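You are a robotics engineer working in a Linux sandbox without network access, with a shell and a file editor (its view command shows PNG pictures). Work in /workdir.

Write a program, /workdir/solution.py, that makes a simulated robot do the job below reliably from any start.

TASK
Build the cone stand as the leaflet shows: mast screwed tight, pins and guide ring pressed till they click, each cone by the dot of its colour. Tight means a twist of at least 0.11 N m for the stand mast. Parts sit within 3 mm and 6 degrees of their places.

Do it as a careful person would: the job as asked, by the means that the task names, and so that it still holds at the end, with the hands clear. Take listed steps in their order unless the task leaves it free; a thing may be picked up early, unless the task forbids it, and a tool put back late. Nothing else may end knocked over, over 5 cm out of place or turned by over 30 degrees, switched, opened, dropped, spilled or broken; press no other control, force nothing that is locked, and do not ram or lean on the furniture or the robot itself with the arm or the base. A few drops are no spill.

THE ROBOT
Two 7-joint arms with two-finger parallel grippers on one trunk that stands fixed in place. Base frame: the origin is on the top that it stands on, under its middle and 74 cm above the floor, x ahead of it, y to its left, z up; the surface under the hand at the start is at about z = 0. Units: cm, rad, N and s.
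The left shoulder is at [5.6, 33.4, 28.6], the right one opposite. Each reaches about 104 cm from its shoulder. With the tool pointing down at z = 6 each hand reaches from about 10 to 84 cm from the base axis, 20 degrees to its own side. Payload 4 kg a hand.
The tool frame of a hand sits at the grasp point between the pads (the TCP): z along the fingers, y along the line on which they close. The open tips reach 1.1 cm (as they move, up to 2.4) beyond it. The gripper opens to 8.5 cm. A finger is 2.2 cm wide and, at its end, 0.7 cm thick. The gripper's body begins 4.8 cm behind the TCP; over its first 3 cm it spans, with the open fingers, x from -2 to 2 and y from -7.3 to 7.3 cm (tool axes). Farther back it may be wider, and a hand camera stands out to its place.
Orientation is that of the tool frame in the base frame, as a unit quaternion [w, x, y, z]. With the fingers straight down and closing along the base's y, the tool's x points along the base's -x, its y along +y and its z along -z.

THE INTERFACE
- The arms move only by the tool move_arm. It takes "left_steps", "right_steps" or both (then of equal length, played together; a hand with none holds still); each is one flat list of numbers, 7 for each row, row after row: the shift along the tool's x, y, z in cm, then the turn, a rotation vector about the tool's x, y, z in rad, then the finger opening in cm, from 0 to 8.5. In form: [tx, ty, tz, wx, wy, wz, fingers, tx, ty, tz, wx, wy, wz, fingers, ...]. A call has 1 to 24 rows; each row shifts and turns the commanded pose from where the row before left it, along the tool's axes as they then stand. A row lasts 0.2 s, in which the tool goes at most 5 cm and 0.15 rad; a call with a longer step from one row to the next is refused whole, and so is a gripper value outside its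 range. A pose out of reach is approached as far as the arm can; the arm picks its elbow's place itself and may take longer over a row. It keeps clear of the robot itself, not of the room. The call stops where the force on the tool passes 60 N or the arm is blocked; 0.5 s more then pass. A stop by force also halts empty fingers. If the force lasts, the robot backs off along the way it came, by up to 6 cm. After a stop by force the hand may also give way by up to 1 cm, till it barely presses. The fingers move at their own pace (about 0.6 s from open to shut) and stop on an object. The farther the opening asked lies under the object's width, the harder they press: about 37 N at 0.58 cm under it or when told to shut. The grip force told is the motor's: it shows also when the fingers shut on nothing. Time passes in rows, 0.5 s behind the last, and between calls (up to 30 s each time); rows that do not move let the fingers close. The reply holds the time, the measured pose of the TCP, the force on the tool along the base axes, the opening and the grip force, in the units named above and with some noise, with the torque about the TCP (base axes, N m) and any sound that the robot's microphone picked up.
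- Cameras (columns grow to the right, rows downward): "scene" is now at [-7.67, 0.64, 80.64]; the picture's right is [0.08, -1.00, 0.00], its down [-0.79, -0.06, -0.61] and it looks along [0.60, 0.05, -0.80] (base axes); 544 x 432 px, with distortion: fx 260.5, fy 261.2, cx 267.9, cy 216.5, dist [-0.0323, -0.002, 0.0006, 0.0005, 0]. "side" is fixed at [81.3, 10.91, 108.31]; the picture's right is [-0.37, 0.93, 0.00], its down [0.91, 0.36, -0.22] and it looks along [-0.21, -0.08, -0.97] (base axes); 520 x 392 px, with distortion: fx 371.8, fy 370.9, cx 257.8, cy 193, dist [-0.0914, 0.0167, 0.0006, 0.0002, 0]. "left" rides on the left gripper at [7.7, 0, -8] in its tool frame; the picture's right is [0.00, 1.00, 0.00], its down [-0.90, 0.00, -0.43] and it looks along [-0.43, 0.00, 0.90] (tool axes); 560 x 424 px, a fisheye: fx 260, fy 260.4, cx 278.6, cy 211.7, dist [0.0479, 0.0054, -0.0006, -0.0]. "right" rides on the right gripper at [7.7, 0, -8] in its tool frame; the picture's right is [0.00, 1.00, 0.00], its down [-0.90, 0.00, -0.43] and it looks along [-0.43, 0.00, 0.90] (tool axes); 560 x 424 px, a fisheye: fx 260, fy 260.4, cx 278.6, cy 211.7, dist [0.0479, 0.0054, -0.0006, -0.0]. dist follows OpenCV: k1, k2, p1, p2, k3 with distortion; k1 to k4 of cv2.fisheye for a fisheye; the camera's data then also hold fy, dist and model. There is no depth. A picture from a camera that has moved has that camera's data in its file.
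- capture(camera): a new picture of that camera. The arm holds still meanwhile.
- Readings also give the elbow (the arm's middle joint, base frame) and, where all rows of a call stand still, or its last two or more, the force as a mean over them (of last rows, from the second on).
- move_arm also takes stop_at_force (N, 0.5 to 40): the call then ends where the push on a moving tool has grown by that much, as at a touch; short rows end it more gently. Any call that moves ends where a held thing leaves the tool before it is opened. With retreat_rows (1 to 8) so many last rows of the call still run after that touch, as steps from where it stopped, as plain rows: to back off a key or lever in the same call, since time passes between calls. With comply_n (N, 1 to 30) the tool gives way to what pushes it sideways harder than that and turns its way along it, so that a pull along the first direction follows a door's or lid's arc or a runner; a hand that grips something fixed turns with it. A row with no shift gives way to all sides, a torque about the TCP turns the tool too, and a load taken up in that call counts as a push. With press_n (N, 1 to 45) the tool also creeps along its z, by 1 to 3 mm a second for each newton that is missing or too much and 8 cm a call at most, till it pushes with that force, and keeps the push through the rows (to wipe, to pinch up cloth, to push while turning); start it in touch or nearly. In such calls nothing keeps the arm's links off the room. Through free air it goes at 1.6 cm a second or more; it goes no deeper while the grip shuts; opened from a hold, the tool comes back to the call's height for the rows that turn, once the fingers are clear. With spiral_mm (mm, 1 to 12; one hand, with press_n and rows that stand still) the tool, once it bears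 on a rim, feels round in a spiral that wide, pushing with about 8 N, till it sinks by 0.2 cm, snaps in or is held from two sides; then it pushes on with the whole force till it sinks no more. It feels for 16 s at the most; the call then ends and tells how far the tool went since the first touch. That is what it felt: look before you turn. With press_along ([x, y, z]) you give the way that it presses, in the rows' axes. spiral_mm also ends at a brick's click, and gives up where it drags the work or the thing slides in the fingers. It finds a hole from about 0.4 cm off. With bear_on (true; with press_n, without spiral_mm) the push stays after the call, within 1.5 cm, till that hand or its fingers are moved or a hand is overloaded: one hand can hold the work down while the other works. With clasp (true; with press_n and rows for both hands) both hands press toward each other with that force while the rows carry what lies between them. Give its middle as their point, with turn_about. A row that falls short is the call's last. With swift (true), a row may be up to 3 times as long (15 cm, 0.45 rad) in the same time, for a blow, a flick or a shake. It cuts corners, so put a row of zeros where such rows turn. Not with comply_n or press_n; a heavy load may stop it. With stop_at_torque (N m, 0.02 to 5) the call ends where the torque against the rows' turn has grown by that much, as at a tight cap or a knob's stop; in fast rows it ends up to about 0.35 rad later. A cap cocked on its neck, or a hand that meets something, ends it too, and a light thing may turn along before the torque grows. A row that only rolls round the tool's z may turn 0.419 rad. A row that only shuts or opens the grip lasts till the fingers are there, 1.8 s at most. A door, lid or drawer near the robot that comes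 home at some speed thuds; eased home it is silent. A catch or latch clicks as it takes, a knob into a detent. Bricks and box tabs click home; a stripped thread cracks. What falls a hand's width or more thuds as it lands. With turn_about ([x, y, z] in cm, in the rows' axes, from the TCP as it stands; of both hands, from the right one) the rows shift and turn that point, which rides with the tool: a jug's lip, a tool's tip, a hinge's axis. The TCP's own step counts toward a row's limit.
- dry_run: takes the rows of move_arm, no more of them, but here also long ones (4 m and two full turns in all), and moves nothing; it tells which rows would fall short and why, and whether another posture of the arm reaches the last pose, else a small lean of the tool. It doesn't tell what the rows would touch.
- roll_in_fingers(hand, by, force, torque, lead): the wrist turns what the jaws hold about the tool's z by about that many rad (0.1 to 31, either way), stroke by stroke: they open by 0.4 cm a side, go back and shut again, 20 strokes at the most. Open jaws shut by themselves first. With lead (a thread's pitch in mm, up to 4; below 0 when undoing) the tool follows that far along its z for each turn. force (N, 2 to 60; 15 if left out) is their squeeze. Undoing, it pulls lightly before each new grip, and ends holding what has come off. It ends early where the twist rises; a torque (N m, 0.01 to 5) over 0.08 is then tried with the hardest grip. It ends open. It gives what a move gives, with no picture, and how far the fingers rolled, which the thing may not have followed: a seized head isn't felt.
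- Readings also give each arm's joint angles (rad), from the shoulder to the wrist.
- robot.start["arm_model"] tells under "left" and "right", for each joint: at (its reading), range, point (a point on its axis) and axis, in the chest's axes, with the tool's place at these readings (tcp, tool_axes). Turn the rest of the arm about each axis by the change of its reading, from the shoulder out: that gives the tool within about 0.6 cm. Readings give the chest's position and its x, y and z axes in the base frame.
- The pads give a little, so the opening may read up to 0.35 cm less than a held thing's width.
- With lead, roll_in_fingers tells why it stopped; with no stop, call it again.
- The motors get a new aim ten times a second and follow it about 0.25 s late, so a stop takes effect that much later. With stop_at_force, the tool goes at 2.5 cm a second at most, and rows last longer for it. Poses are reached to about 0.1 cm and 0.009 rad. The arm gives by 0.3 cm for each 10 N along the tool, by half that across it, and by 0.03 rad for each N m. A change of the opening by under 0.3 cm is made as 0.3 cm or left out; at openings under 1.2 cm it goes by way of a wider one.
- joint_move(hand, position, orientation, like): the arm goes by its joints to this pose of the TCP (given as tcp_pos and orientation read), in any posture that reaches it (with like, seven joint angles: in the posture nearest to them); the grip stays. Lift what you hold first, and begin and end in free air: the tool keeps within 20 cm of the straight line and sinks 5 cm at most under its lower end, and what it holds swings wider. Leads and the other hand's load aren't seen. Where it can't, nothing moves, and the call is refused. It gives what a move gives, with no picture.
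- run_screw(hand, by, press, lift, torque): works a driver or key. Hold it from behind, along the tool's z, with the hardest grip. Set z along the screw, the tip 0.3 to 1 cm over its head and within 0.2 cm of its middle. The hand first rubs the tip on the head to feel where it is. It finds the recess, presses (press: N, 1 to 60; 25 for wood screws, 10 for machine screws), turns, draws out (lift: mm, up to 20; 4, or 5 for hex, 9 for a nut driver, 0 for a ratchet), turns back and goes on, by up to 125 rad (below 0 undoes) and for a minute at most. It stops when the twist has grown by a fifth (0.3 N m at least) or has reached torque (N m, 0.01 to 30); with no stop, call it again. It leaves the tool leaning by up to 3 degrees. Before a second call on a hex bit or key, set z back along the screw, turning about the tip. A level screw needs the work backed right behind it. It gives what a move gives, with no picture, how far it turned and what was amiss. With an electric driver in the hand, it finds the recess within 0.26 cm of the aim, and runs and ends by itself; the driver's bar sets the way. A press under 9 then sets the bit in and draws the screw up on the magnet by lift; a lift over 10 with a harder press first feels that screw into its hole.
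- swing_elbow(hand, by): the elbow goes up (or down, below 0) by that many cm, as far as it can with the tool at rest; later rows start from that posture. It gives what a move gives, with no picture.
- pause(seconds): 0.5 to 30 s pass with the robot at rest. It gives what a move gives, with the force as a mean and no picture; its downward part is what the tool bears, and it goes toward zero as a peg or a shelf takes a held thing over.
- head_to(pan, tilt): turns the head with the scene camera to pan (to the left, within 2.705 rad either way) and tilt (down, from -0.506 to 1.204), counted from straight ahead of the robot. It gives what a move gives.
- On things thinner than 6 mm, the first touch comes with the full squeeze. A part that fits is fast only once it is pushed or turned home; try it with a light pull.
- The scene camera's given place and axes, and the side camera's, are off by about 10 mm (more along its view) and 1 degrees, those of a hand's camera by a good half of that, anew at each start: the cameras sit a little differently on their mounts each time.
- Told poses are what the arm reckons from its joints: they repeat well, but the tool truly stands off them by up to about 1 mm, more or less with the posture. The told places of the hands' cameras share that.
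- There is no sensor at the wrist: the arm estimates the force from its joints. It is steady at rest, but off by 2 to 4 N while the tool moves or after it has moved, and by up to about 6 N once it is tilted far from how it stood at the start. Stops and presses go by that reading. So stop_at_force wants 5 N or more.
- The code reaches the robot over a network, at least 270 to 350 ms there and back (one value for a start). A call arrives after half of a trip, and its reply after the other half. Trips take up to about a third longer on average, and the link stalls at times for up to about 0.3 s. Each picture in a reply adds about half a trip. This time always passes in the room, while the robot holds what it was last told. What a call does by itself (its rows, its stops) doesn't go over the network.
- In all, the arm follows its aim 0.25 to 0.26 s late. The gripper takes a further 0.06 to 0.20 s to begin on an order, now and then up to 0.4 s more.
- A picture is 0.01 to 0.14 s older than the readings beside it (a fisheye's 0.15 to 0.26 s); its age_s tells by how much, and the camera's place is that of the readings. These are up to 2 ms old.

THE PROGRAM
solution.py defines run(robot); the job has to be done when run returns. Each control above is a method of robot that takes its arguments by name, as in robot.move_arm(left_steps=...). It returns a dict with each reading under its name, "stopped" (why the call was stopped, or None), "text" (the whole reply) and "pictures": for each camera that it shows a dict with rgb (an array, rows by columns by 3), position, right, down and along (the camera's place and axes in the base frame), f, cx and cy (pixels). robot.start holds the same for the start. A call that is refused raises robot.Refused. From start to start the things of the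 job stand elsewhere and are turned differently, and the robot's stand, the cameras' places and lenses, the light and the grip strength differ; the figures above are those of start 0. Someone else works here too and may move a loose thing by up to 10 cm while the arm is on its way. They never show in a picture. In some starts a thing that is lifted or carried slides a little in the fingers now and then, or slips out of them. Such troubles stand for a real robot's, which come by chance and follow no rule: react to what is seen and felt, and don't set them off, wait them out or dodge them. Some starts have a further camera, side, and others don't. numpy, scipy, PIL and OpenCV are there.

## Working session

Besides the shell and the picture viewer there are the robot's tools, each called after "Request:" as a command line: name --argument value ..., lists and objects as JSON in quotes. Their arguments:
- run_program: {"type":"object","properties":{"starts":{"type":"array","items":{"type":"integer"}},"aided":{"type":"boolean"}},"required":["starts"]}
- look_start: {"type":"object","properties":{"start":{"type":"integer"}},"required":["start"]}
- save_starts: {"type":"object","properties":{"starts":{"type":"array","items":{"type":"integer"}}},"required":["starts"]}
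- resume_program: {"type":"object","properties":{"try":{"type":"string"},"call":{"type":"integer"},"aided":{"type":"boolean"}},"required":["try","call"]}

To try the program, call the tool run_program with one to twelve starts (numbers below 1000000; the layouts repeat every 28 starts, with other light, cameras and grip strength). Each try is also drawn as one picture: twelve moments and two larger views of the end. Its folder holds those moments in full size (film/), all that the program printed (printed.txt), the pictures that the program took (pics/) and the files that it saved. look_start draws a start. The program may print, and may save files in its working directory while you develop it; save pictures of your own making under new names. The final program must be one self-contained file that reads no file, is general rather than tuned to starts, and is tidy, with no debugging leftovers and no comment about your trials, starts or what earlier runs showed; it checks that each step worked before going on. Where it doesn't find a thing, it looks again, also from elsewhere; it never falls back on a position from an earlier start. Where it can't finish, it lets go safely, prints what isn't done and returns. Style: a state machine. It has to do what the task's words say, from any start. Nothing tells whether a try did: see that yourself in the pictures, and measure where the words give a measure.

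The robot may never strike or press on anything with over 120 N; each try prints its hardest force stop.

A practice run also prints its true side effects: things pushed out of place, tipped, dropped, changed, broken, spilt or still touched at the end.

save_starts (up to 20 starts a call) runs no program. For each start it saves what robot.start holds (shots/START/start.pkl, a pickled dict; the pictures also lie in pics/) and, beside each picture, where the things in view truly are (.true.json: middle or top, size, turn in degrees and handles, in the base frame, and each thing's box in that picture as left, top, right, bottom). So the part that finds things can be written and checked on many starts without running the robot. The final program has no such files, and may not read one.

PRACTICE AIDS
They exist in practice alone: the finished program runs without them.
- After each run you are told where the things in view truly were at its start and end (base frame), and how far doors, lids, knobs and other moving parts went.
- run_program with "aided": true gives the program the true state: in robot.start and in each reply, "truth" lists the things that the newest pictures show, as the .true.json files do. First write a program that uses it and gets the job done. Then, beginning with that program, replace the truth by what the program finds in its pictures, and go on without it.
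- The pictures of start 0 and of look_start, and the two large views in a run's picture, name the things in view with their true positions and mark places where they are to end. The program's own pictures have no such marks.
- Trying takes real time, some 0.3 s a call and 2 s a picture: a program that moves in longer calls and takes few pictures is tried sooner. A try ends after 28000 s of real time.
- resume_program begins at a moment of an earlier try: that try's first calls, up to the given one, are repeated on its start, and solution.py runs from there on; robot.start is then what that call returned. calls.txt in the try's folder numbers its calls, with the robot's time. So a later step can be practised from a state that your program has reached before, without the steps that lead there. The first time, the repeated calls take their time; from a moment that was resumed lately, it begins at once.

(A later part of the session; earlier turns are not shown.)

```bash
cd /workdir; cat src/b_vision.py
```

```text
# ---------------------------------------------------------------------------- pictures

WARM_WHITE = vec(0.02, -0.05)


class View:
    """A picture with its camera. A hand camera's view also knows the tool's pose."""

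    def __init__(self, picture, hand=None, tool=None, opening=None):
        self.rgb = np.ascontiguousarray(picture["rgb"])
        self.focal = vec(picture["f"], picture.get("fy", picture["f"]))
        self.centre = vec(picture["cx"], picture["cy"])
        self.dist = np.r_[picture.get("dist", []), np.zeros(5)]
        self.fisheye = picture.get("model") == "fisheye"
        self.camera = told_camera(picture)
        self.hand, self.tool, self.opening = hand, tool, opening
        self.looks = {}
        self.usable = np.ones(self.rgb.shape[:2], np.uint8)
        if hand is not None:
            self.remount(hand.mount)

    def remount(self, mount):
        """Places the camera by this pose on the tool and masks the gripper out."""
        self.camera = self.tool @ mount
        self.usable[:] = 0
        cv2.circle(self.usable, tuple(int(c) for c in self.centre), int(1.1 * self.focal[0]), 1, -1)
        self.mask_gripper(self.tool, self.opening)

    def mask_gripper(self, tool, opening):
        usable = self.without([tool.apply(corners) for corners in gripper_hulls(opening)])
        self.usable = cv2.erode(usable, np.ones((3, 3), np.uint8))

    def without(self, bodies):
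        """The usable pixels that none of these convex bodies covers."""
        mask = self.usable.copy()
        for corners in bodies:
            if np.all(self.camera.local(corners)[:, 2] > -3):
                cv2.fillConvexPoly(mask, cv2.convexHull(self.project(corners).astype(np.int32)), 0)
        return mask

    def project(self, points, camera=None):
        q = (camera or self.camera).local(points)
        k, r = self.dist, norm(q[..., :2]) + 1e-12
        if self.fisheye:
            t = np.arctan2(r, q[..., 2])
            s = t * t
            m = q[..., :2] * (t * (1 + s * (k[0] + s * (k[1] + s * (k[2] + s * k[3])))) / r)[..., None]
        else:
            depth = np.maximum(q[..., 2], r / 1.8)
            x, y = q[..., 0] / depth, q[..., 1] / depth
            s = x * x + y * y
            gain = 1 + s * (k[0] + s * (k[1] + s * k[4]))
            m = np.stack([x * gain + 2 * k[2] * x * y + k[3] * (s + 2 * x * x),
                          y * gain + k[2] * (s + 2 * y * y) + 2 * k[3] * x * y], -1)
        return m * self.focal + self.centre

    def rays(self, pixels):
        m, k = (pixels - self.centre) / self.focal, self.dist
        t = d = norm(m)
        for _ in range(8):
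            t = d / (1 + t * t * (k[0] + t * t * k[1]))
        t = t if self.fisheye else np.arctan(t)
        return np.c_[unit(m) * np.sin(t)[:, None], np.cos(t)] @ self.camera.R.T

    def pixel_size(self, point):
        return norm(point - self.camera.p) / self.focal[0]

    @staticmethod
    def read(image, pixels, method=cv2.INTER_LINEAR):
        """The image's values at any array of pixel positions; zero outside it."""
        flat = pixels.reshape(-1, 2).astype(np.float32)
        padded = np.vstack([flat, np.zeros((1024 - len(flat) % 1024, 2), np.float32)])
        values = cv2.remap(image, padded.reshape(-1, 1024, 2), None, method).astype(np.float32)
        return values.reshape(-1, *image.shape[2:])[:len(flat)].reshape(
            pixels.shape[:-1] + image.shape[2:])

    def shows(self, pixels):
        return self.read(self.usable, pixels, cv2.INTER_NEAREST) > 0

    def look(self, name):
        """For each pixel, from 0 to 255, how much it looks like this material."""
        if not self.looks:
            self.looks = material_maps(self.rgb)
        return self.looks[name]

    def like(self, name, pixels):
        """The same at these pixel positions, from 0 to 1."""
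        return self.read(self.look(name), pixels) / 255


def told_camera(picture):
    u, _, v = np.linalg.svd(np.array([picture["right"], picture["down"], picture["along"]]).T)
    return Pose(picture["position"], u @ v)


def balanced_tints(rgb):
    """Log ratios of red and of blue to green, as they are when pale things look a warm white."""
    log, value = np.log(rgb + 8), rgb.max(-1)
    tints = log[..., [0, 2]] - log[..., [1]]
    pale = (value > np.percentile(value, 70)) & (value < 250) & (abs(tints).max(-1) < 0.3)
    if pale.mean() > 0.02:
        tints -= np.clip(np.median(tints[pale], 0) - WARM_WHITE, -0.12, 0.12)
    return tints[..., 0], tints[..., 1]


def material_maps(rgb):
    smooth = cv2.GaussianBlur(rgb.astype(np.float32), (0, 0), 0.7)
    red, blue = balanced_tints(smooth)
    value = smooth.max(-1) / np.percentile(smooth.max(-1), 90)
    chroma = np.maximum(np.maximum(red, blue), 0) - np.minimum(np.minimum(red, blue), 0)
    slope = np.sqrt(sum(np.sum(np.gradient(smooth, axis=axis) ** 2, -1) for axis in (0, 1)))
    maps = {
        "edge": cv2.GaussianBlur(slope / (slope + 20), (0, 0), 1.2),
        "purple": ramp(red + blue, 0.12, 0.35) * ramp(red - blue, -0.4, -0.2)
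        * ramp(red - blue + 0.7 * ramp(value, 0.4, 0.9), 0.75, 0.5),
        "red": ramp(red, 0.2, 0.5) * ramp(0.22 * red - blue, -0.04, 0.04)
        * ramp(0.7 * red + blue, -0.05, 0.1),
        "yellow": ramp(-blue, 0.3, 0.55) * ramp(-0.4 * blue - red, -0.03, 0.08) * ramp(red, -0.2, -0.05),
        "green": ramp(-np.maximum(red, blue), 0.1, 0.28),
        "blue": ramp(blue, 0.18, 0.33) * ramp(-red, -0.08, 0.05) * ramp(blue + 0.6 * red, -0.05, 0.06),
        "dark": ramp(value, 0.72, 0.45) * ramp(chroma * np.sqrt(np.minimum(value, 0.3) / 0.3), 0.3, 0.18),
        "steel": ramp(chroma, 0.32, 0.18),
        "shade": ramp(chroma, 0.5, 0.3),
        "table": ramp(blue - red, 0.02, 0.11) * ramp(-red, 0.0, 0.06) * ramp(blue, -0.12, -0.05),
        "white": ramp(value, 0.5, 0.75) * ramp(chroma, 0.3, 0.18),
    }
    return {name: np.rint(255 * image).astype(np.uint8) for name, image in maps.items()}


def hidden(eye, points, parts, skip=None):
    """Whether any of these parts stands between the eye and the points."""
    covered = np.zeros(len(points), bool)
    if not len(points):
        return covered
    rays = unit(points - eye)
    for part in parts:
        if norm(np.cross(rays, part.centre - eye)).min() < part.kind.length / 2 + 2.5:
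            for solid in part.kind.solids:
                if solid is not skip:
                    covered |= solid.crossed(part.pose.local(eye), part.pose.local(points),
                                             skin=0.02 if skip else -0.08)
    return covered


def peak(scores, offsets):
    """Place and height of each row's maximum, between the samples."""
    i = np.arange(len(scores))
    k = scores[:, 1:-1].argmax(1) + 1
    a, b, c = scores[i, k - 1], scores[i, k], scores[i, k + 1]
    shift = np.clip((a - c) / np.minimum(2 * (a - 2 * b + c), -1e-9), -1, 1)
    return offsets[k] + shift * (offsets[1] - offsets[0]), b


# ---------------------------------------------------------------------------- finding the base

def find_base(view, near, reach):
    """The likeliest pose of the base (up to quarter turns) within reach of a point, and its score."""
    cell = 0.25
    steps = np.arange(-reach - 12, reach + 12, cell)
    xs, ys = near[0] + steps, near[1] + steps
    grid = np.stack(np.broadcast_arrays(xs[:, None], ys, BASE_TOP), -1)
    pixels = view.project(grid)
    shown = view.shows(pixels)
    plate = view.read(view.rgb.min(-1), pixels)
    closed = cv2.morphologyEx(plate, cv2.MORPH_CLOSE, np.ones((9, 9), np.uint8))
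    spots = ramp(1 - plate / (closed + 1), 0.08, 0.35) * shown
    spots = cv2.GaussianBlur(cv2.dilate(spots, np.ones((3, 3), np.uint8)), (0, 0), 1.2)
    plain = view.like("white", pixels) * shown - spots
    within = norm((grid - near)[..., :2]) < reach
    between = np.vstack([r * heading(angles(4)) for r in (3.5, 5.5, 7.5)] + [3.0 * CORNERS])

    def total(image, offsets):
        return sum(np.roll(image, tuple(-np.rint(o[:2] / cell).astype(int)), (0, 1))
                   for o in offsets) / len(offsets)

    best = (-1.0, None)
    for yaw in np.arange(0, np.pi / 2, 0.045):
        R = turn(yaw * Z)
        score = total(spots, np.vstack([HOLES, DOTS]) @ R.T) * np.maximum(total(plain, between @ R.T), 0)
        i, j = np.unravel_index((score * within).argmax(), score.shape)
        if score[i, j] > best[0]:
            best = (score[i, j], Pose((xs[i], ys[j], 0), R))
    return best[1], best[0]


def refind_base(view, known):
    """The base near its known place, and turned as nearly as can be like it."""
    base, _ = find_base(view, known.p, 13)
    return level_pose([*base.p[:2], known.yaw + wrap(base.yaw - known.yaw, np.pi / 2)])


def base_marks(view, base, parts, slack):
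    """The holes and dots that the view shows: their places on the base, and their pixels."""
    out = heading(angles(32))
    design = np.c_[out[:, :2], np.ones(32)]
    marks, pixels = [], []
    for mark, radius in [(m, HOLE_RADIUS) for m in HOLES] + [(m, DOT_RADIUS) for m in DOTS]:
        centre = base.apply(mark)
        rim = centre + (radius + 0.15) * out
        free = view.shows(view.project(rim)) & ~hidden(view.camera.p, rim, parts)
        if free.mean() < 0.7:
            continue
        tolerance = max(0.03, 0.4 * view.pixel_size(centre))
        for window in (slack, 0.3, 0.22):
            radii = np.linspace(max(radius - window, 0.02), radius + window, 41)
            values = view.read(view.rgb, view.project(centre + out[:, None] * radii[:, None])).min(-1)
            sigma = 0.6 * view.pixel_size(centre) / (radii[1] - radii[0])
            edge, _ = peak(gaussian_filter1d(values, sigma, order=1, mode="nearest"), radii)
            weight = free.astype(float)
            for _ in range(6):
                circle = np.linalg.lstsq(design * weight[:, None], edge * weight, rcond=None)[0]
                error = edge - design @ circle
                weight = free / np.sqrt(1 + (error / tolerance) ** 4)
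            centre = centre + vec(circle[0], circle[1], 0)
        contrast = np.median(values[free, -1] - values[free, 0])
        if (np.mean(free & (abs(error) < 1.5 * tolerance)) > 0.62 and contrast > 12
                and abs(circle[2] - radius) < 0.06 + tolerance):
            marks.append(mark)
            pixels.append(view.project(centre))
    return np.array(marks).reshape(-1, 3), np.array(pixels).reshape(-1, 2)


def level_pose(x):
    return Pose((x[0], x[1], 0), turn(x[2] * Z))


def fit_base(view, base, parts, slack=0.5):
    """Refines the base's pose from one view; returns it and the number of marks that agree."""
    agree = 0
    for window in (slack, 0.3):
        marks, pixels = base_marks(view, base, parts, window)
        if len(marks) < 2:
            return base, 0

        def residuals(x):
            return np.r_[(view.project(level_pose(x).apply(marks)) - pixels).ravel(), 40 * (x[2] - base.yaw)]

        fit = least_squares(residuals, [*base.p[:2], base.yaw], loss="soft_l1", f_scale=0.3)
        base, agree = level_pose(fit.x), int(np.sum(norm(fit.fun[:-1].reshape(-1, 2)) < 1.5))
    return base, agree


def fit_mount(views, sightings, base):
    """Solves for the camera's place on the tool and the base's pose; also gives each view's error."""
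    def mount(x):
        return CAMERA_MOUNT @ Pose(x[3:6], turn(x[6:9]))

    def errors(x):
        return [view.project(level_pose(x).apply(marks), view.tool @ mount(x)) - pixels
                for view, (marks, pixels) in zip(views, sightings)]

    def residuals(x):
        return np.r_[np.vstack(errors(x)).ravel(), 0.3 * x[3:6] / 0.6, 0.3 * x[6:9] / 0.015]

    x = least_squares(residuals, np.r_[base.p[:2], base.yaw, np.zeros(6)],
                      loss="soft_l1", f_scale=0.4, x_scale=[1, 1, 0.1, 1, 1, 1, 0.05, 0.05, 0.05]).x
    return mount(x), level_pose(x), [np.median(norm(e)) for e in errors(x)]


def sight_base(view, base):
    """The base's pose and marks in a view whose camera is only roughly placed, or None."""
    for slack, needed in ((0.6, 3), (0.5, 4), (0.35, 5)):
        sighting = base_marks(view, base, [], slack)
        if len(sighting[0]) < needed:
            return None
        mount, base, errors = fit_mount([view], [sighting], base)
        view.remount(mount)
    return (base, sighting) if errors[0] < 1 else None


def dot_colours(views, base):
    """The colour of the dot at each corner, as the best one-to-one match over the views."""
    hues = dict(zip(COLOURS, heading(np.radians([0, 55, 125, 220]))))
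    tints = np.zeros((4, 3))
    for view in views:
        pixels = view.project(base.apply(DOTS[:, None] + 0.3 * CORNERS))
        colour = view.read(view.rgb, pixels).mean(1) * view.shows(pixels).all(1)[:, None]
        tints += colour @ heading(angles(3))
    return max(itertools.permutations(COLOURS),
               key=lambda order: sum(unit(tint) @ hues[c] for tint, c in zip(tints, order)))


# ---------------------------------------------------------------------------- finding parts

def image_normals(view, points, tangents):
    pixels = view.project(points)
    along = unit(view.project(points + 0.02 * tangents) - pixels)
    return pixels, np.stack([along[:, 1], -along[:, 0]], -1)


def edge_strength(view, pixels, normals, offsets):
    """Relative colour gradient along each normal, and the pixels that it was read at."""
    line = pixels[:, None] + normals[:, None] * offsets[..., None]
    colours = view.read(view.rgb, line)
    slope = norm(gaussian_filter1d(colours, 1.3, axis=1, order=1, mode="nearest"))
    return slope, line


def solid_edges(view, part, solid, others, window):
    """Silhouette points of a piece with the offset (px) and weight of the nearest fitting edge."""
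    eye, pose = view.camera.p, part.pose
    points, tangents, outward = solid.outline(pose.local(eye), 3 * view.pixel_size(pose.at(solid.middle)))
    points, tangents, outward = pose.apply(points), tangents @ pose.R.T, outward @ pose.R.T
    pixels, normals = image_normals(view, points, tangents)
    normals *= np.sign(np.sum((view.project(points + 0.02 * outward) - pixels) * normals, -1))[:, None]
    keep = view.shows(pixels) & view.shows(pixels + 2.5 * normals) & view.shows(pixels - 2.5 * normals)
    keep[keep] = ~(hidden(eye, points[keep], others) | hidden(eye, points[keep], [part], solid))
    points, pixels, normals = points[keep], pixels[keep], normals[keep]
    offsets = np.arange(-window - 3, window + 3.1, 0.5)
    slope, line = edge_strength(view, pixels, normals, offsets)
    match = view.like(solid.look, line)
    inner, outer = np.roll(match, 4, 1), np.roll(match, -4, 1)
    fitting = inner if solid.look == "steel" else inner * ramp(inner - outer, -0.35, 0.4)
    if solid.look in ("dark", "shade"):
        grey = view.read(view.rgb, line).max(-1)
        fitting = inner * ramp(np.roll(grey, -4, 1) / (np.roll(grey, 4, 1) + 5), 1.0, 1.3)
    prior = np.exp(-0.5 * (offsets / (0.7 * window)) ** 2) * (abs(offsets) <= window)
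    scores = slope / (slope + 25) * (0.18 + 0.82 * fitting) * prior * view.shows(line)
    rough, strength = peak(scores, offsets)
    exact, _ = peak(slope * (abs(offsets - rough[:, None]) < 1.3), offsets)
    return points, normals, exact, ramp(strength, 0.04, 0.16)


def wire_edges(view, part, others, window):
    """The same for the middle lines of the guide ring's hoop and spokes."""
    points = part.pose.apply(WIRES)
    pixels, normals = image_normals(view, points, np.vstack([np.cross(Z, HOOP), SPOKES]) @ part.pose.R.T)
    keep = view.shows(pixels + 4 * normals) & view.shows(pixels - 4 * normals)
    keep[keep] = ~hidden(view.camera.p, points[keep], others + [part])
    points, pixels, normals = points[keep], pixels[keep], normals[keep]
    offsets = np.arange(-window - 2, window + 2.1, 0.5)
    half = (WIRE_RADIUS / view.pixel_size(points))[:, None]
    sides = [edge_strength(view, pixels, normals, offsets + side * half)[0] for side in (-1, 1)]
    slope = np.sqrt(sides[0] * sides[1])
    place, strength = peak(slope / (slope + 25) * np.exp(-0.5 * (offsets / window) ** 2), offsets)
    return points, normals, place, 0.5 * ramp(strength, 0.04, 0.16)


def part_edges(view, part, others, window):
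    """Measured edges of a part, piece by piece; the last entry tells true edges from lines."""
    found = [(*solid_edges(view, part, solid, others, window), 1.0)
             for solid in part.kind.solids if solid.look]
    if part.kind is RING:
        found.append((*wire_edges(view, part, others, window), 0.0))
    return found


def fit_part(views, kind, pose, others, spread, frame=np.eye(3), windows=(7, 4, 2.5, 2)):
    """Moves a part's outline onto the edges in the views.

    spread gives the expected shift along and turn about the axes of frame. Returns the
    part and the share of its visible outline that lies on an edge.
    """
    part, start = Part(kind, pose), pose
    pivot = pose.at(kind.grip_height)
    stiffness = np.diag(0.5 / np.r_[spread, 0.25]) ** 2
    x = np.zeros(7)
    for window in windows:
        rows, offsets, weights = [], [], []
        for view in views:
            for points, normals, offset, weight, swell in part_edges(view, part, others, window):
                pixels, arm = view.project(points), points - pivot - frame @ x[:3]
                moves = [axis + 0 * arm for axis in frame.T] + [np.cross(axis, arm) for axis in frame.T]
                rates = [np.sum((view.project(points + 1e-3 * m) - pixels) * normals, -1) * 1e3 for m in moves]
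                rows.append(np.c_[np.array(rates).T, np.full(len(points), swell)])
                offsets.append(offset - swell * x[6])
                weights.append(weight)
        rows, offsets, weights = np.vstack(rows), np.concatenate(offsets), np.concatenate(weights)
        if len(offsets) < 8:
            return part, 0.0
        step = np.zeros(7)
        for scale in np.geomspace(window, max(0.5, window / 5), 6):
            w = 0.3 * weights / (1 + ((offsets - rows @ step) / scale) ** 2) ** 2
            step = np.linalg.solve(rows.T @ (w[:, None] * rows) + stiffness,
                                   rows.T @ (w * offsets) - stiffness @ x)
        x += step
        part = Part(kind, start.turned(frame @ x[3:6], pivot).shifted(frame @ x[:3]))
    return part, np.sum((weights > 0.2) & (abs(offsets - rows @ step) < 1.1)) / (len(offsets) + 6)


def filling(view, part, others):
    """How much of a part's main piece is in sight, and how much of that has its colour."""
    solid = part.kind.solids[0]
    points = part.pose.apply(solid.inside)
    pixels = view.project(points)
    seen = view.shows(pixels) & ~hidden(view.camera.p, points, others)
    share = seen.mean()
    seen &= ~hidden(view.camera.p, points, [part], solid)
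    fill = view.like(solid.look, pixels)[seen].mean() if seen.any() else 0.0
    if solid.look in COLOURS:               # thread shines white when it is seen along the cone
        fill /= 1 - 0.4 * (unit(view.camera.p - part.centre) @ part.pose.axis) ** 6
    return share, min(fill, 1.0)
```

```bash
cd /workdir; ls runs | tail -12; for s in 112 116 120; do echo == $s; grep -n -m1 -A14 ' examine ' runs/023_start$s/dev.txt | cut -c1-200; done
```

```text
021_start112
021_start113
023_start108
023_start109
023_start112
023_start114
023_start115
023_start116
023_start117
023_start118
023_start119
023_start120
== 112
24:   306s [190] cpu  0.8 examine op 2.16 in hand [-0.13, -0.03, 18.62] axis [0.007, 0.002, -1.0] base [60.05, 3.24, 0.0] 70.3
25-   316s [193] cpu  0.0 steady 
26-!! steady: the free hand does not meet the base
27-   319s [194] cpu  0.0 recover 
28-   320s [196] cpu  0.0 examine op 2.16 in hand [-0.13, -0.03, 18.62] axis [0.007, 0.002, -1.0] base [60.05, 3.24, 0.0] 70.3
29-!! examine: the base is not where it was
30-   326s [198] cpu  0.0 recover 
31-   351s [209] cpu  0.4 relocate base [54.66, 1.46, 0.0] 65.2 leaflet [17.1, -1.5, 0.0] 94
32-   365s [214] cpu  0.3 carry 
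33-      fit_held mast x2 share 0.81  moved [0.05, -0.02, 0.0] [-0.1, -0.2, -0.0] ERR [-0.02, 0.06, 0.14] tilt 0/0 was ERR [-0.05, 0.07, 0.14] 
34-   377s [221] cpu  0.9 examine op 2.16 in hand [-0.18, -0.0, 18.62] axis [0.01, 0.001, -1.0] base [54.62, 1.43, 0.0] 65.3
35-      [224]  {'stop_at_force': 6} touch  
36-   390s [227] cpu  0.1 steady 
37-      [228]     at [0.04, -0.09, 4.1] ax [0.002, 0.005] F [0.5, -0.1, -0.5] op 2.16
38-      [229]     at [-0.02, 0.04, 4.1] ax [0.002, 0.005] F [-0.3, -0.1, -1.6] op 2.16
== 116
14:   242s [153] cpu  0.8 examine op 2.2 in hand [-0.08, 0.02, 18.8] axis [0.004, -0.001, -1.0] base [47.57, 3.56, 0.0] 88.4
15-      [156]  {'stop_at_force': 6} touch  
16-   256s [159] cpu  0.1 steady 
17-      [160]     at [-0.04, -0.01, 4.08] ax [0.002, -0.001] F [1.6, 0.8, -0.5] op 2.2
18-   257s [160] cpu  0.0 align 
19-      [161]  {'stop_at_force': 6}   at [-0.04, 0.06, 2.66] ax [0.002, -0.001] F [2.1, -0.8, 0.6] op 2.2
20-   261s [161] cpu  0.0 enter 
21-      [162]  {'stop_at_force': 6}   at [-0.01, 0.04, 2.0] ax [0.002, -0.001] F [3.8, -0.2, 0.5] op 2.2
22-   262s [162] cpu  0.0 insert 
23-      [163]  {'press_n': 8, 'stop_at_torque': 0.22}   at [0.06, 0.15, 1.83] ax [0.001, -0.006] F [2.1, 0.0, 6.3] op 2.16
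24-   270s [164] cpu  0.0 start_thread 
25-      [169] roll_in_fingers    rolled 6.493
26-      [173] roll_in_fingers    rolled 6.493
27-      [178] roll_in_fingers  the grip shut on nothing  rolled 4.538
28-   380s [180] cpu  0.4 tighten base [47.57, 3.56, 0.0] 88.4
== 120
14:   246s [155] cpu  1.2 examine op 2.15 in hand [0.56, 0.01, 18.79] axis [-0.022, -0.002, -1.0] base [49.24, -2.19, 0.0] 32.8
15-   256s [158] cpu  0.7 steady 
16-!! steady: the free hand does not meet the base
17-   259s [159] cpu  0.0 recover 
18-   260s [161] cpu  0.0 examine op 2.15 in hand [0.56, 0.01, 18.79] axis [-0.022, -0.002, -1.0] base [49.24, -2.19, 0.0] 32.8
19-!! examine: the base is not where it was
20-   266s [163] cpu  0.0 recover 
21-   292s [174] cpu  0.8 relocate base [54.5, -6.46, 0.0] 33.5 leaflet [32.5, 32.4, 0.0] 35
22-!! DROP mast at [41.74, -45.1, 30.37]
23-      [178]   dropped on purpose thud 
24-   301s [178] cpu  0.4 carry 
25-!! carry: the mast has left the fingers
26-   301s [178] cpu  0.0 recover 
27-   490s [313] cpu 36.6 survey 13: red  [25.5, -16.0, 5.4] | yell [16.2, -30.5, 5.5] | gree [31.1, -10.5, 5.5] | blue [18.9, -18.6, 5.4] | guid [64.6, 21.4, 1.7] | pin [73.5, 30.8, 5.2] | pin [78.9,
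28-   490s [313] cpu  0.0 choose mast at [74.14, 12.49, 2.06] left cost 0.6 lean 90 -> [54.5, -6.46, 2.3]
```

```bash
cd /workdir; cat src/a_geometry.py | sed -n 1,298p
```

```text
"""Builds the cone stand in the leaflet's order: mast, pins, holders, cones, guide ring.

Lengths are in cm, angles in rad, forces in N. Every part is a solid of revolution whose
own frame has its origin in the middle of its lower end and z along its axis.
"""
import collections
import itertools

import cv2
import numpy as np
from scipy.ndimage import gaussian_filter1d
from scipy.optimize import least_squares
from scipy.spatial import ConvexHull
from scipy.spatial.distance import cdist
from scipy.spatial.transform import Rotation

# ---------------------------------------------------------------------------- geometry

X, Y, Z = np.eye(3)
DOWN = np.diag([-1.0, 1.0, -1.0])


def vec(*values):
    return np.array(values, float)


def norm(v):
    return np.sqrt(np.einsum("...i,...i", v, v))


def unit(v):
    return v / (norm(v)[..., None] + 1e-12)


def wrap(angle, period=2 * np.pi):
    return (angle + period / 2) % period - period / 2


def turn(rotvec):
    return Rotation.from_rotvec(rotvec).as_matrix()


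def heading(angle):
    """Level unit vectors at these angles."""
    angle = np.asarray(angle, float)
    return np.stack([np.cos(angle), np.sin(angle), 0 * angle], -1)


def bearing(v):
    return np.arctan2(v[..., 1], v[..., 0])


def swing(a, b):
    """Rotation vector of the shortest turn from direction a to direction b."""
    axis = np.cross(a, b)
    return unit(axis) * np.arctan2(norm(axis), np.sum(a * b, -1))[..., None]


def ramp(x, zero, one):
    return np.clip((x - zero) / (one - zero), 0, 1)


def angles(count):
    return np.arange(count) * 2 * np.pi / count


class Pose:
    def __init__(self, p=(0, 0, 0), R=np.eye(3)):
        self.p, self.R = np.array(p, float), R

    def __matmul__(self, other):
        return Pose(self.apply(other.p), self.R @ other.R)

    def inverse(self):
        return Pose(-self.R.T @ self.p, self.R.T)

    def apply(self, points):
        return points @ self.R.T + self.p

    def local(self, points):
        return (points - self.p) @ self.R

    def shifted(self, shift):
        return Pose(self.p + shift, self.R)

    def turned(self, rotvec, about):
        R = turn(rotvec)
        return Pose(about + R @ (self.p - about), R @ self.R)

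    def at(self, height):
        """The point on the z axis at this height."""
        return self.p + height * self.axis

    @property
    def axis(self):
        return self.R[:, 2]

    @property
    def tilt(self):
        return np.arccos(np.clip(self.R[2, 2], -1, 1))

    @property
    def yaw(self):
        return bearing(self.R[:, 0])


def slanting(point, direction, tilt):
    """A pose whose axis is tilted toward this compass direction, with its y axis level."""
    return Pose(point, turn(direction * Z) @ turn(tilt * Y))


# ---------------------------------------------------------------------------- the kit

class Solid:
    """One evenly coloured piece of a part, given by its (height, radius) profile."""

    def __init__(self, look, *profile):
        self.look = look
        self.h, self.r = np.array(profile, float).T
        self.middle = (self.h[0] + self.h[-1]) / 2
        heights = np.linspace(self.h[0], self.h[-1], 9)[1:-1]
        ring = self.radius(heights)[:, None, None] * heading(angles(5))
        self.skin = (self.r[:, None, None] * heading(angles(12)) + self.h[:, None, None] * Z).reshape(-1, 3)
        self.inside = (0.75 * ring + heights[:, None, None] * Z).reshape(-1, 3)
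        self.around = (ring + 0.6 * unit(ring) + heights[:, None, None] * Z).reshape(-1, 3)

    def radius(self, h):
        return np.interp(h, self.h, self.r, left=-1.0, right=-1.0)

    def crossed(self, eye, points, beyond=False, skin=0.02):
        """Whether the sight lines to these points (and on beyond them) pass through it."""
        ray = unit(points - eye)
        flat = np.maximum(ray[:, 0] ** 2 + ray[:, 1] ** 2, 1e-9)
        nearest = -(ray[:, :2] @ eye[:2]) / flat
        miss = eye[:2] @ eye[:2] - flat * nearest ** 2
        half = np.sqrt(np.maximum(self.r.max() ** 2 - miss, 0) / flat)
        rise = np.where(abs(ray[:, 2]) < 1e-6, 1e-6, ray[:, 2])
        ends = np.sort((self.h[[0, -1]] + [skin, -skin] - eye[2]) / rise[:, None], 1)
        first = np.maximum(np.maximum(nearest - half, ends[:, 0]), 0)
        last = np.minimum(nearest + half, ends[:, 1])
        if not beyond:
            last = np.minimum(last, norm(points - eye) - 0.1)
        steps = first[:, None] + (last - first)[:, None] * np.linspace(0, 1, 40)
        q = eye + steps[..., None] * ray[:, None]
        return (last > first) & (norm(q[..., :2]) < self.radius(q[..., 2]) - skin).any(1)

    def outline(self, eye, spacing):
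        """Points of the silhouette seen from eye, with its tangents and outward directions."""
        rows = []
        for h, r in zip(self.h, self.r):
            out = heading(angles(int(np.clip(2 * np.pi * r / spacing, 12, 64))))
            rows.append((r * out + h * Z, np.cross(Z, out), out))
        for h0, h1, r0, r1 in zip(self.h, self.h[1:], self.r, self.r[1:]):
            slope = (r1 - r0) / (h1 - h0)
            cosine = (r0 + slope * (eye[2] - h0)) / (norm(eye[:2]) + 1e-9)
            if h1 - h0 > 0.25 and abs(cosine) < 1:
                h = np.linspace(h0, h1, int(np.clip((h1 - h0) / spacing, 1, 30)) + 2)[1:-1, None]
                for side in (-1, 1):
                    out = heading(bearing(eye) + side * np.arccos(cosine)) + 0 * h
                    rows.append(((r0 + slope * (h - h0)) * out + h * Z, Z + slope * out, out))
        points, tangents, outward = (np.vstack(column) for column in zip(*rows))
        keep = ~self.crossed(eye, points, beyond=True, skin=0.015)
        return points[keep], tangents[keep], outward[keep]


class Kind:
    """A sort of part: its pieces (the first is the one searched for) and how it is held."""

    def __init__(self, name, solids, grip_height, opening, lying):
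        self.name, self.solids = name, solids
        self.grip_height = grip_height      # where the middle of the pads goes
        self.grip_width = self.width(grip_height)
        self.opening = opening              # of the fingers on their way to it
        self.lying = lying                  # on its side: height of the origin, rise of the axis
        self.length = max(solid.h[-1] for solid in solids)
        self.rims = vec(*[(0, side * self.radius(h), h) for h in np.linspace(0.02, 0.98, 12) * self.length
                          for side in (-1, 1)])
        self.skin = np.vstack([solid.skin for solid in solids])
        self.balls = np.array([ball for h in np.arange(0.28, self.length, 0.7) for ball in self.balls_at(h)])

    def radius(self, h):
        return np.max([solid.radius(h) for solid in self.solids], 0)

    def width(self, height):
        """What the fingers close to with the middle of the pads at this height."""
        return 2 * self.radius(height + np.linspace(-1.5, 1.5, 7)).max()

    def balls_at(self, h):
        """Balls (x, y, z, radius) that fill the part at this height."""
        radius = max(self.radius(h), self.radius(h + 0.4))
        size = min(radius, max(0.7, min(h, self.length - h) + 0.4))
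        if size > radius - 0.45:
            return [(0, 0, min(h, self.length + 0.3 - radius), radius)]
        return [(*((radius - size) * out + h * Z), size) for out in heading(angles(8))]


def cone_kind(colour):
    thread = Solid(colour, (0.3, 2.33), (8.45, 1.74), (9.0, 1.0))
    core = Solid("steel", (9.0, 0.93), (9.99, 0.87))
    bore = Solid("shade", (9.99, 0.59), (10.0, 0.59))
    foot = Solid(None, (0.0, 2.42), (0.3, 2.42))
    return Kind(colour + " cone", [thread, core, bore, foot], 8.3, 6.2, (2.42, -0.07))


COLOURS = ("red", "yellow", "green", "blue")
MAST = Kind("mast", [Solid("purple", (16.9, 1.1), (19.9, 1.1)),
                     Solid("steel", (0.0, 0.8), (16.9, 0.8)),
                     Solid("steel", (19.9, 0.4), (21.2, 0.4))], 18.2, 4.6, (0.8, 0.018))
PIN = Kind("pin", [Solid("purple", (0.0, 0.22), (0.12, 0.33), (1.2, 0.33), (1.201, 0.8), (1.5, 0.8),
                         (1.501, 0.4), (8.5, 0.4), (8.8, 0.22))], 3.85, 2.6, (0.87, -0.056))
HOLDER = Kind("holder", [Solid("dark", (0.3, 1.32), (4.05, 0.95), (4.2, 0.82)),
                         Solid("steel", (0.0, 2.2), (0.3, 2.2))], 3.7, 4.4, (2.1, -0.32))
RING = Kind("guide ring", [Solid("purple", (0.0, 1.08), (2.5, 1.08), (2.7, 0.92))], 2.6, 4.4, None)
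CONES = {colour: cone_kind(colour) for colour in COLOURS}
TAPERED = (HOLDER, *CONES.values())         # these may tip in the fingers
KIT = {MAST: 1, PIN: 4, HOLDER: 4, **{cone: 1 for cone in CONES.values()}, RING: 1}

RING_RADIUS, WIRE_RADIUS = 7.05, 0.2
HOOP, SPOKES = heading(angles(48)), np.repeat(heading(angles(4)), 8, 0)
WIRES = WIRE_RADIUS * Z + np.vstack([RING_RADIUS * HOOP, SPOKES * np.tile(np.linspace(2, 6.3, 8), 4)[:, None]])
RING.rims = WIRES[1::2]
RING.skin = np.vstack([RING.skin, WIRES])
RING.balls = np.vstack([RING.balls, np.c_[RING.rims, np.full(len(RING.rims), 0.4)]])

BASE_HALF, BASE_TOP = 9.0, 1.8
CORNERS = vec([1, 1, 0], [-1, 1, 0], [-1, -1, 0], [1, -1, 0])
HOLES, HOLE_RADIUS = 5.0 * CORNERS + BASE_TOP * Z, 0.38
DOTS, DOT_RADIUS = 7.9 * CORNERS + BASE_TOP * Z, 0.74
TRAY_FLOOR, PIN_IN_RACK, CRADLE_AXIS = 0.45, 0.8, 2.1

# The leaflet's stand is a wedge; its sheet leans back from the front edge.
LEAFLET = vec(*[(x, y, z) for x in (-21, 21) for y, z in ((-9.65, 0), (5.2, 26.5), (9.65, 0))])


class Part:
    def __init__(self, kind, pose):
        self.kind, self.pose = kind, pose
        self.slot = None                    # set once it is built in

    @property
    def centre(self):
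        return self.pose.at(self.kind.length / 2)

    @property
    def balls(self):
        return np.c_[self.pose.apply(self.kind.balls[:, :3]), self.kind.balls[:, 3]]

    @property
    def top(self):
        return self.pose.apply(self.kind.skin)[:, 2].max()

    @property
    def bottom(self):
        return self.pose.apply(self.kind.skin)[:, 2].min()

    @property
    def upright(self):
        return self.pose.tilt < 0.5


# ---------------------------------------------------------------------------- the gripper

CAMERA_MOUNT = Pose((7.687, 0.0, -7.995), np.array([[0.0, -0.9026, -0.4305],
                                                    [1.0, 0.0, 0.0],
                                                    [0.0, -0.4305, 0.9026]]))
PAD_LENGTH = 3.75


def tip_reach(opening):
    """How far the fingertips stand beyond the TCP."""
    return 1.05 + 5.5 * (np.sqrt(1 - ((opening / 2 - 0.49) / 5.7) ** 2) - 0.751)


def gripper_hulls(opening):
    """Convex pieces of the gripper that its own camera sees, as corners in the tool frame."""
    y, tip = opening / 2, tip_reach(opening)
    sections = [(1.2, [(y - 0.05, tip + 0.1), (y + 0.8, tip + 0.1), (y + 1.55, tip - 0.6),
                       (y + 1.55, tip - 4.2), (y - 0.05, tip - 4.2)]),
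                (1.45, [(y + 0.6, tip - 3.5), (y + 3.0, tip - 3.7), (7.2, -6.0), (6.4, -8.8),
                        (y + 1.0, tip - 5.0)]),
                (2.05, [(y + 0.05, tip - 4.0), (y + 1.6, tip - 4.0), (2.2, -7.5), (0.5, -7.0)]),
                (2.05, [(0.0, -4.6), (2.2, -4.5), (4.4, -8.0), (0.0, -8.0)])]
    return [vec(*[(x, side * a, b) for a, b in section for x in (-half, half)])
            for half, section in sections for side in (-1, 1)]


def gripper_balls(opening):
    """Balls (x, y, z, radius) that fill the gripper, its camera and the wrist, in the tool frame."""
    y, tip, outer = opening / 2, tip_reach(opening), 4.9 + 0.1 * opening
    side = [(x, y + 0.42, tip - 0.48, 0.48) for x in (-0.68, 0, 0.68)]
    side += [(x, y + 0.72, tip - back, 0.78) for x in (-0.4, 0.4) for back in (1.4, 2.4, 3.4)]
    side += [(0, y + 1.7, tip - 4.9, 1.6), (0, (y + 1.7 + outer) / 2, tip / 2 - 5.5, 1.7),
             (0, outer, -6.2, 1.7), (0, 4.2, -8.2, 2.0), (0, 2.0, -7.6, 2.3),
             (6.5, 3.0, -15.3, 1.9), (4.0, 3.2, -15.3, 1.8)]
    middle = [(0, 0, -6.9, 2.2), (-3.9, 0, -9, 2.0), (-3.9, 0, -11, 2.0), (8.3, 0, -9.7, 2.1),
              (5.5, 0, -11, 1.8), (6.5, 0, -15.3, 1.9), (0, 0, -27, 5.3), (0, 0, -31, 6.0)]
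    middle += [(0, 0, -back, 3.95) for back in (11.5, 14, 17, 20, 23)]
    return np.vstack([side, np.array(side) * [1, -1, 1, 1], middle])
```

```bash
cd /workdir; ls runs/023_start116; cat runs/023_start116/dev.txt | cut -c1-220 | grep -v '^      ' | sed -n 10,140p
```

```text
calls.txt
dev.txt
film
film.png
log.pkl
pics
printed.txt
solution.py
   242s [153] cpu  0.8 examine op 2.2 in hand [-0.08, 0.02, 18.8] axis [0.004, -0.001, -1.0] base [47.57, 3.56, 0.0] 88.4
   256s [159] cpu  0.1 steady 
   257s [160] cpu  0.0 align 
   261s [161] cpu  0.0 enter 
   262s [162] cpu  0.0 insert 
   270s [164] cpu  0.0 start_thread 
   380s [180] cpu  0.4 tighten base [47.57, 3.56, 0.0] 88.4
!! tighten: the mast does not stand on its stud
   387s [182] cpu  0.0 recover 
   438s [209] cpu  1.6 survey 14: red  [49.9, -21.7, 5.6] | yell [44.0, -36.0, 5.5] | gree [50.7, -14.0, 5.5] | blue [49.0, -29.5, 5.5] | guid [46.8, 30.6, 1.8] | pin [56.1, 43.0, 5.2] | pin [52.0, 43.5, 5.2] | pin [47.8
   438s [209] cpu  0.1 choose mast at [47.57, 3.56, 12.95] right cost 0.1 lean 0 -> [47.57, 3.56, 2.3]
   449s [214] cpu  0.2 approach [47.57, 3.56, 12.95]
!! approach: the mast is not where it was
   449s [214] cpu  0.0 recover 
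   501s [241] cpu  2.5 survey 14: red  [49.8, -21.7, 5.6] | yell [44.1, -35.8, 5.7] | gree [50.7, -14.0, 5.5] | blue [48.9, -29.5, 5.5] | guid [46.8, 30.6, 1.8] | pin [56.1, 43.0, 5.2] | pin [52.0, 43.5, 5.2] | pin [47.7
   501s [241] cpu  0.5 choose green cone at [50.68, -13.96, 5.52] left cost 0.5 lean 0 -> [47.57, 3.56, 2.3] SET [33.0, -25.0, 10.18]
   519s [248] cpu  0.1 approach [50.66, -14.0, 5.52]
   529s [253] cpu  0.0 grasp op 3.8 in hand [0.02, -0.0, 8.72] axis [0.0, 0.0, -1.0] base [47.57, 3.56, 0.0] 88.4
   544s [259] cpu  0.2 set_aside 
   572s [277] cpu  3.1 survey 14: red  [49.8, -21.7, 5.5] | yell [44.0, -36.0, 5.6] | blue [49.0, -29.5, 5.5] | guid [46.8, 30.6, 1.8] | pin [56.1, 43.0, 5.2] | pin [52.0, 43.5, 5.2] | pin [47.7, 44.1, 5.1] | pin [43.6, 
   572s [277] cpu  0.5 choose holder at [57.08, -15.16, 2.59] right cost 0.1 lean 0 -> [47.57, 3.56, 2.3] SET [33.0, -35.0, 5.71]
   580s [281] cpu  0.2 approach [57.09, -15.16, 2.59]
   590s [288] cpu  0.0 grasp op 2.32 in hand [-0.07, 0.01, 4.28] axis [-0.0, -0.003, -1.0] base [47.57, 3.56, 0.0] 88.4
   604s [294] cpu  0.4 set_aside 
   626s [310] cpu  2.3 survey 14: red  [49.8, -21.7, 5.5] | yell [44.0, -36.0, 5.5] | blue [49.0, -29.5, 5.5] | guid [46.8, 30.6, 1.8] | pin [56.1, 43.0, 5.2] | pin [52.0, 43.5, 5.2] | pin [47.7, 44.1, 5.1] | pin [43.6, 
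   626s [310] cpu  0.1 choose holder at [57.09, -15.16, 2.59] right cost 0.1 lean 0 -> [47.57, 3.56, 2.3] SET [33.0, -35.0, 5.71]
!! choose: no mast is found within reach
   626s [310] cpu  0.0 recover 
   694s [364] cpu  4.1 survey 14: red  [49.8, -21.7, 5.5] | yell [44.0, -36.0, 5.6] | blue [49.0, -29.5, 5.5] | guid [46.7, 30.6, 1.7] | pin [56.1, 43.1, 5.1] | pin [52.0, 43.6, 5.1] | pin [47.8, 44.0, 5.1] | pin [43.6, 
   694s [364] cpu  0.1 choose holder at [57.09, -15.16, 2.59] right cost 0.1 lean 0 -> [47.57, 3.56, 2.3] SET [33.0, -35.0, 5.71]
!! choose: no mast is found within reach
   694s [364] cpu  0.0 recover 
   763s [418] cpu  3.7 survey 14: red  [49.8, -21.7, 5.5] | yell [44.0, -36.0, 5.6] | blue [49.0, -29.5, 5.6] | guid [46.7, 30.6, 1.7] | pin [56.1, 43.1, 5.1] | pin [52.0, 43.5, 5.1] | pin [47.8, 44.0, 5.2] | pin [43.6, 
   763s [418] cpu  0.1 choose mast at [55.48, -6.14, 2.18] left cost 4.1 lean 101 -> [47.57, 3.56, 2.3]
   773s [422] cpu  0.3 approach [55.44, -6.22, 2.17]
   783s [427] cpu  0.0 grasp op 1.56 in hand [-10.2, -0.02, 0.38] axis [0.981, 0.002, 0.196] base [47.57, 3.56, 0.0] 88.4
   810s [444] cpu  1.7 hand_over op 2.16 in hand [0.09, -0.05, 18.81] axis [0.003, 0.002, -1.0] base [47.57, 3.56, 0.0] 88.4
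   824s [449] cpu  0.0 carry 
   825s [451] cpu  0.0 examine op 2.16 in hand [0.09, -0.05, 18.81] axis [0.003, 0.002, -1.0] base [47.57, 3.56, 0.0] 88.4
!! examine: the base is not where it was
   828s [452] cpu  0.0 recover 
   846s [461] cpu  0.2 relocate base [53.59, 5.15, 0.0] 88.7 leaflet [18.3, 3.5, 0.0] 95
   859s [466] cpu  0.3 carry 
   871s [473] cpu  0.8 examine op 2.16 in hand [0.13, 0.0, 18.85] axis [0.0, 0.0, -1.0] base [53.52, 5.12, 0.0] 88.7
   884s [479] cpu  0.1 steady 
   890s [483] cpu  0.0 align 
   893s [484] cpu  0.0 enter 
   895s [485] cpu  0.0 insert 
   904s [487] cpu  0.0 start_thread 
  1055s [510] cpu  0.7 tighten base [53.49, 5.08, 0.0] 88.5
  1060s [513] cpu  0.0 release 
  1061s [515] cpu  0.2 verify base [53.51, 5.06, 0.0] 88.6
  1061s [515] cpu  1.4 choose pin at [56.14, 43.07, 5.15] left cost 1.7 lean 0 -> [58.63, 9.93, 0.6]
  1073s [521] cpu  0.2 approach [56.12, 43.04, 5.15]
  1083s [526] cpu  0.0 grasp op 0.8 in hand [0.05, 0.02, 4.39] axis [-0.0, -0.004, -1.0] base [53.51, 5.06, 0.0] 88.6
!! DROP pin at [58.55, 17.39, 10.2]
  1088s [528] cpu  0.0 carry 
!! carry: the left arm was stopped: dropped on purpose
  1090s [529] cpu  0.0 recover 
  1092s [531] cpu  0.0 carry 
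!! carry: the pin has left the fingers
  1095s [532] cpu  0.0 recover 
  1119s [548] cpu  2.4 survey 14: red  [49.9, -21.6, 5.7] | yell [44.0, -36.0, 5.6] | blue [49.0, -29.5, 5.6] | guid [46.7, 30.8, 1.8] | pin [51.9, 43.7, 5.3] | pin [47.8, 44.0, 5.2] | pin [43.6, 44.4, 5.1] | hold [60.3,
  1119s [548] cpu  0.7 choose pin at [51.93, 43.72, 5.25] left cost 1.8 lean 0 -> [58.63, 9.93, 0.6]
  1127s [552] cpu  0.1 approach [51.89, 43.75, 5.25]
  1136s [556] cpu  0.0 grasp op 0.8 in hand [0.01, -0.01, 4.44] axis [-0.002, 0.002, -1.0] base [53.51, 5.06, 0.0] 88.6
  1141s [558] cpu  0.1 carry 
  1154s [565] cpu  0.9 examine op 0.8 in hand [0.05, -0.0, 4.31] axis [-0.003, 0.001, -1.0] base [53.53, 5.03, 0.0] 88.5
  1157s [567] cpu  0.0 align 
  1162s [569] cpu  0.0 enter 
  1163s [570] cpu  0.0 insert 
  1171s [574] cpu  0.0 click 
  1177s [577] cpu  0.0 release 
  1179s [579] cpu  0.1 verify base [53.49, 5.07, 0.0] 88.7
  1179s [579] cpu  0.6 choose pin at [47.79, 43.97, 5.15] left cost 1.7 lean 0 -> [58.38, -0.03, 0.6]
  1186s [583] cpu  0.2 approach [47.67, 44.17, 5.15]
  1196s [588] cpu  0.0 grasp op 0.8 in hand [-0.01, 0.01, 4.46] axis [-0.0, -0.002, -1.0] base [53.49, 5.07, 0.0] 88.7
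  1202s [590] cpu  0.6 carry 
  1214s [597] cpu  0.7 examine op 0.8 in hand [0.02, 0.01, 4.36] axis [-0.001, -0.002, -1.0] base [53.48, 5.06, 0.0] 88.8
  1215s [598] cpu  0.0 align 
  1221s [600] cpu  0.0 enter 
  1222s [601] cpu  0.0 insert 
  1226s [603] cpu  0.0 click 
  1232s [606] cpu  0.0 release 
  1234s [608] cpu  0.1 verify base [53.33, 5.17, 0.0] 88.7
  1234s [608] cpu  0.4 choose pin at [43.61, 44.42, 5.14] left cost 1.5 lean 0 -> [48.45, 10.29, 0.6]
  1241s [612] cpu  0.5 approach [43.52, 44.64, 5.14]
  1252s [617] cpu  0.0 grasp op 0.8 in hand [0.01, 0.02, 4.39] axis [-0.002, -0.006, -1.0] base [53.33, 5.17, 0.0] 88.7
  1259s [620] cpu  0.1 carry 
  1272s [627] cpu  0.8 examine op 0.8 in hand [-0.03, 0.02, 4.38] axis [0.0, -0.006, -1.0] base [53.34, 5.19, 0.0] 88.6
  1274s [628] cpu  0.0 align 
  1279s [630] cpu  0.0 enter 
  1281s [631] cpu  0.0 insert 
  1283s [632] cpu  0.0 click 
  1289s [635] cpu  0.0 release 
  1291s [637] cpu  0.1 verify base [53.31, 5.21, 0.0] 88.6
  1291s [637] cpu  0.6 choose pin at [57.15, 16.28, 1.84] left cost 1.1 lean 90 -> [48.19, 0.34, 0.6] SET [40.45, -10.55, 4.16]
  1296s [641] cpu  0.2 approach [57.14, 16.5, 1.84]
  1305s [646] cpu  0.0 grasp 
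!! grasp: the fingers closed to 1.6 cm, not on the pin
  1310s [648] cpu  0.0 recover 
  1335s [665] cpu  1.1 survey 14: red  [49.9, -21.7, 5.6] | yell [44.0, -36.0, 5.6] | blue [49.0, -29.5, 5.6] | guid [46.8, 30.7, 1.8] | hold [60.3, -22.9, 2.5] | hold [61.6, -38.6, 2.6] | hold [55.8, -29.9, 2.5] | gree 
  1335s [665] cpu  0.2 choose pin at [57.18, 16.48, 1.82] left cost 9.0 lean 43 -> [48.19, 0.34, 0.6]
  1346s [670] cpu  0.2 approach [57.11, 16.43, 1.82]
  1357s [676] cpu  0.0 grasp op 0.8 in hand [1.62, -0.0, 3.97] axis [-0.683, 0.0, -0.73] base [53.31, 5.21, 0.0] 88.6
  1365s [679] cpu  0.6 carry 
  1377s [686] cpu  0.8 examine op 0.8 in hand [1.54, 0.0, 4.09] axis [-0.677, 0.0, -0.736] base [53.4, 5.2, 0.0] 88.6
  1380s [689] cpu  0.0 align 
  1384s [690] cpu  0.0 enter 
  1385s [691] cpu  0.0 insert 
  1399s [698] cpu  0.0 click 
  1406s [701] cpu  0.0 release 
  1418s [708] cpu  0.5 verify base [53.25, 5.23, 0.0] 88.3
  1418s [708] cpu  2.1 choose holder at [33.06, -35.01, 2.11] left cost 2.3 lean 21 -> [58.4, 10.07, 2.1]
  1428s [712] cpu  0.5 approach [33.01, -35.1, 2.11]
  1436s [717] cpu  0.0 grasp op 2.24 in hand [-1.4, -0.02, 3.97] axis [0.371, 0.005, -0.929] base [53.25, 5.23, 0.0] 88.3
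!! DROP holder at [60.1, 5.4, 22.84]
  1444s [719] cpu  0.9 carry 
!! carry: the holder has left the fingers
  1444s [719] cpu  0.0 recover 
  1634s [853] cpu 36.5 survey 13: red  [49.8, -21.7, 5.5] | yell [44.0, -36.0, 5.6] | blue [49.0, -29.5, 5.6] | guid [46.7, 30.8, 1.7] | hold [60.3, -22.9, 2.6] | hold [61.6, -38.6, 2.6] | hold [55.8, -29.9, 2.6] | gree 
  1634s [853] cpu  1.4 choose holder at [61.64, -38.58, 2.62] right cost 2.6 lean 0 -> [58.4, 10.07, 2.1]
  1660s [859] cpu  0.2 approach [61.63, -38.59, 2.61]
  1668s [864] cpu  0.0 grasp op 2.24 in hand [0.01, -0.01, 4.25] axis [0.0, 0.003, -1.0] base [53.25, 5.23, 0.0] 88.3
  1677s [867] cpu  0.8 carry 
  1701s [876] cpu  3.1 examine op 2.16 in hand [0.02, 0.01, 4.32] axis [0.003, 0.0, -1.0] base [53.22, 5.25, 0.0] 88.3
  1704s [878] cpu  0.0 align 
  1708s [879] cpu  0.0 enter 
  1713s [881] cpu  0.0 insert 
!! insert: the holder does not go down to its seat
  1713s [881] cpu  0.0 recover 
```

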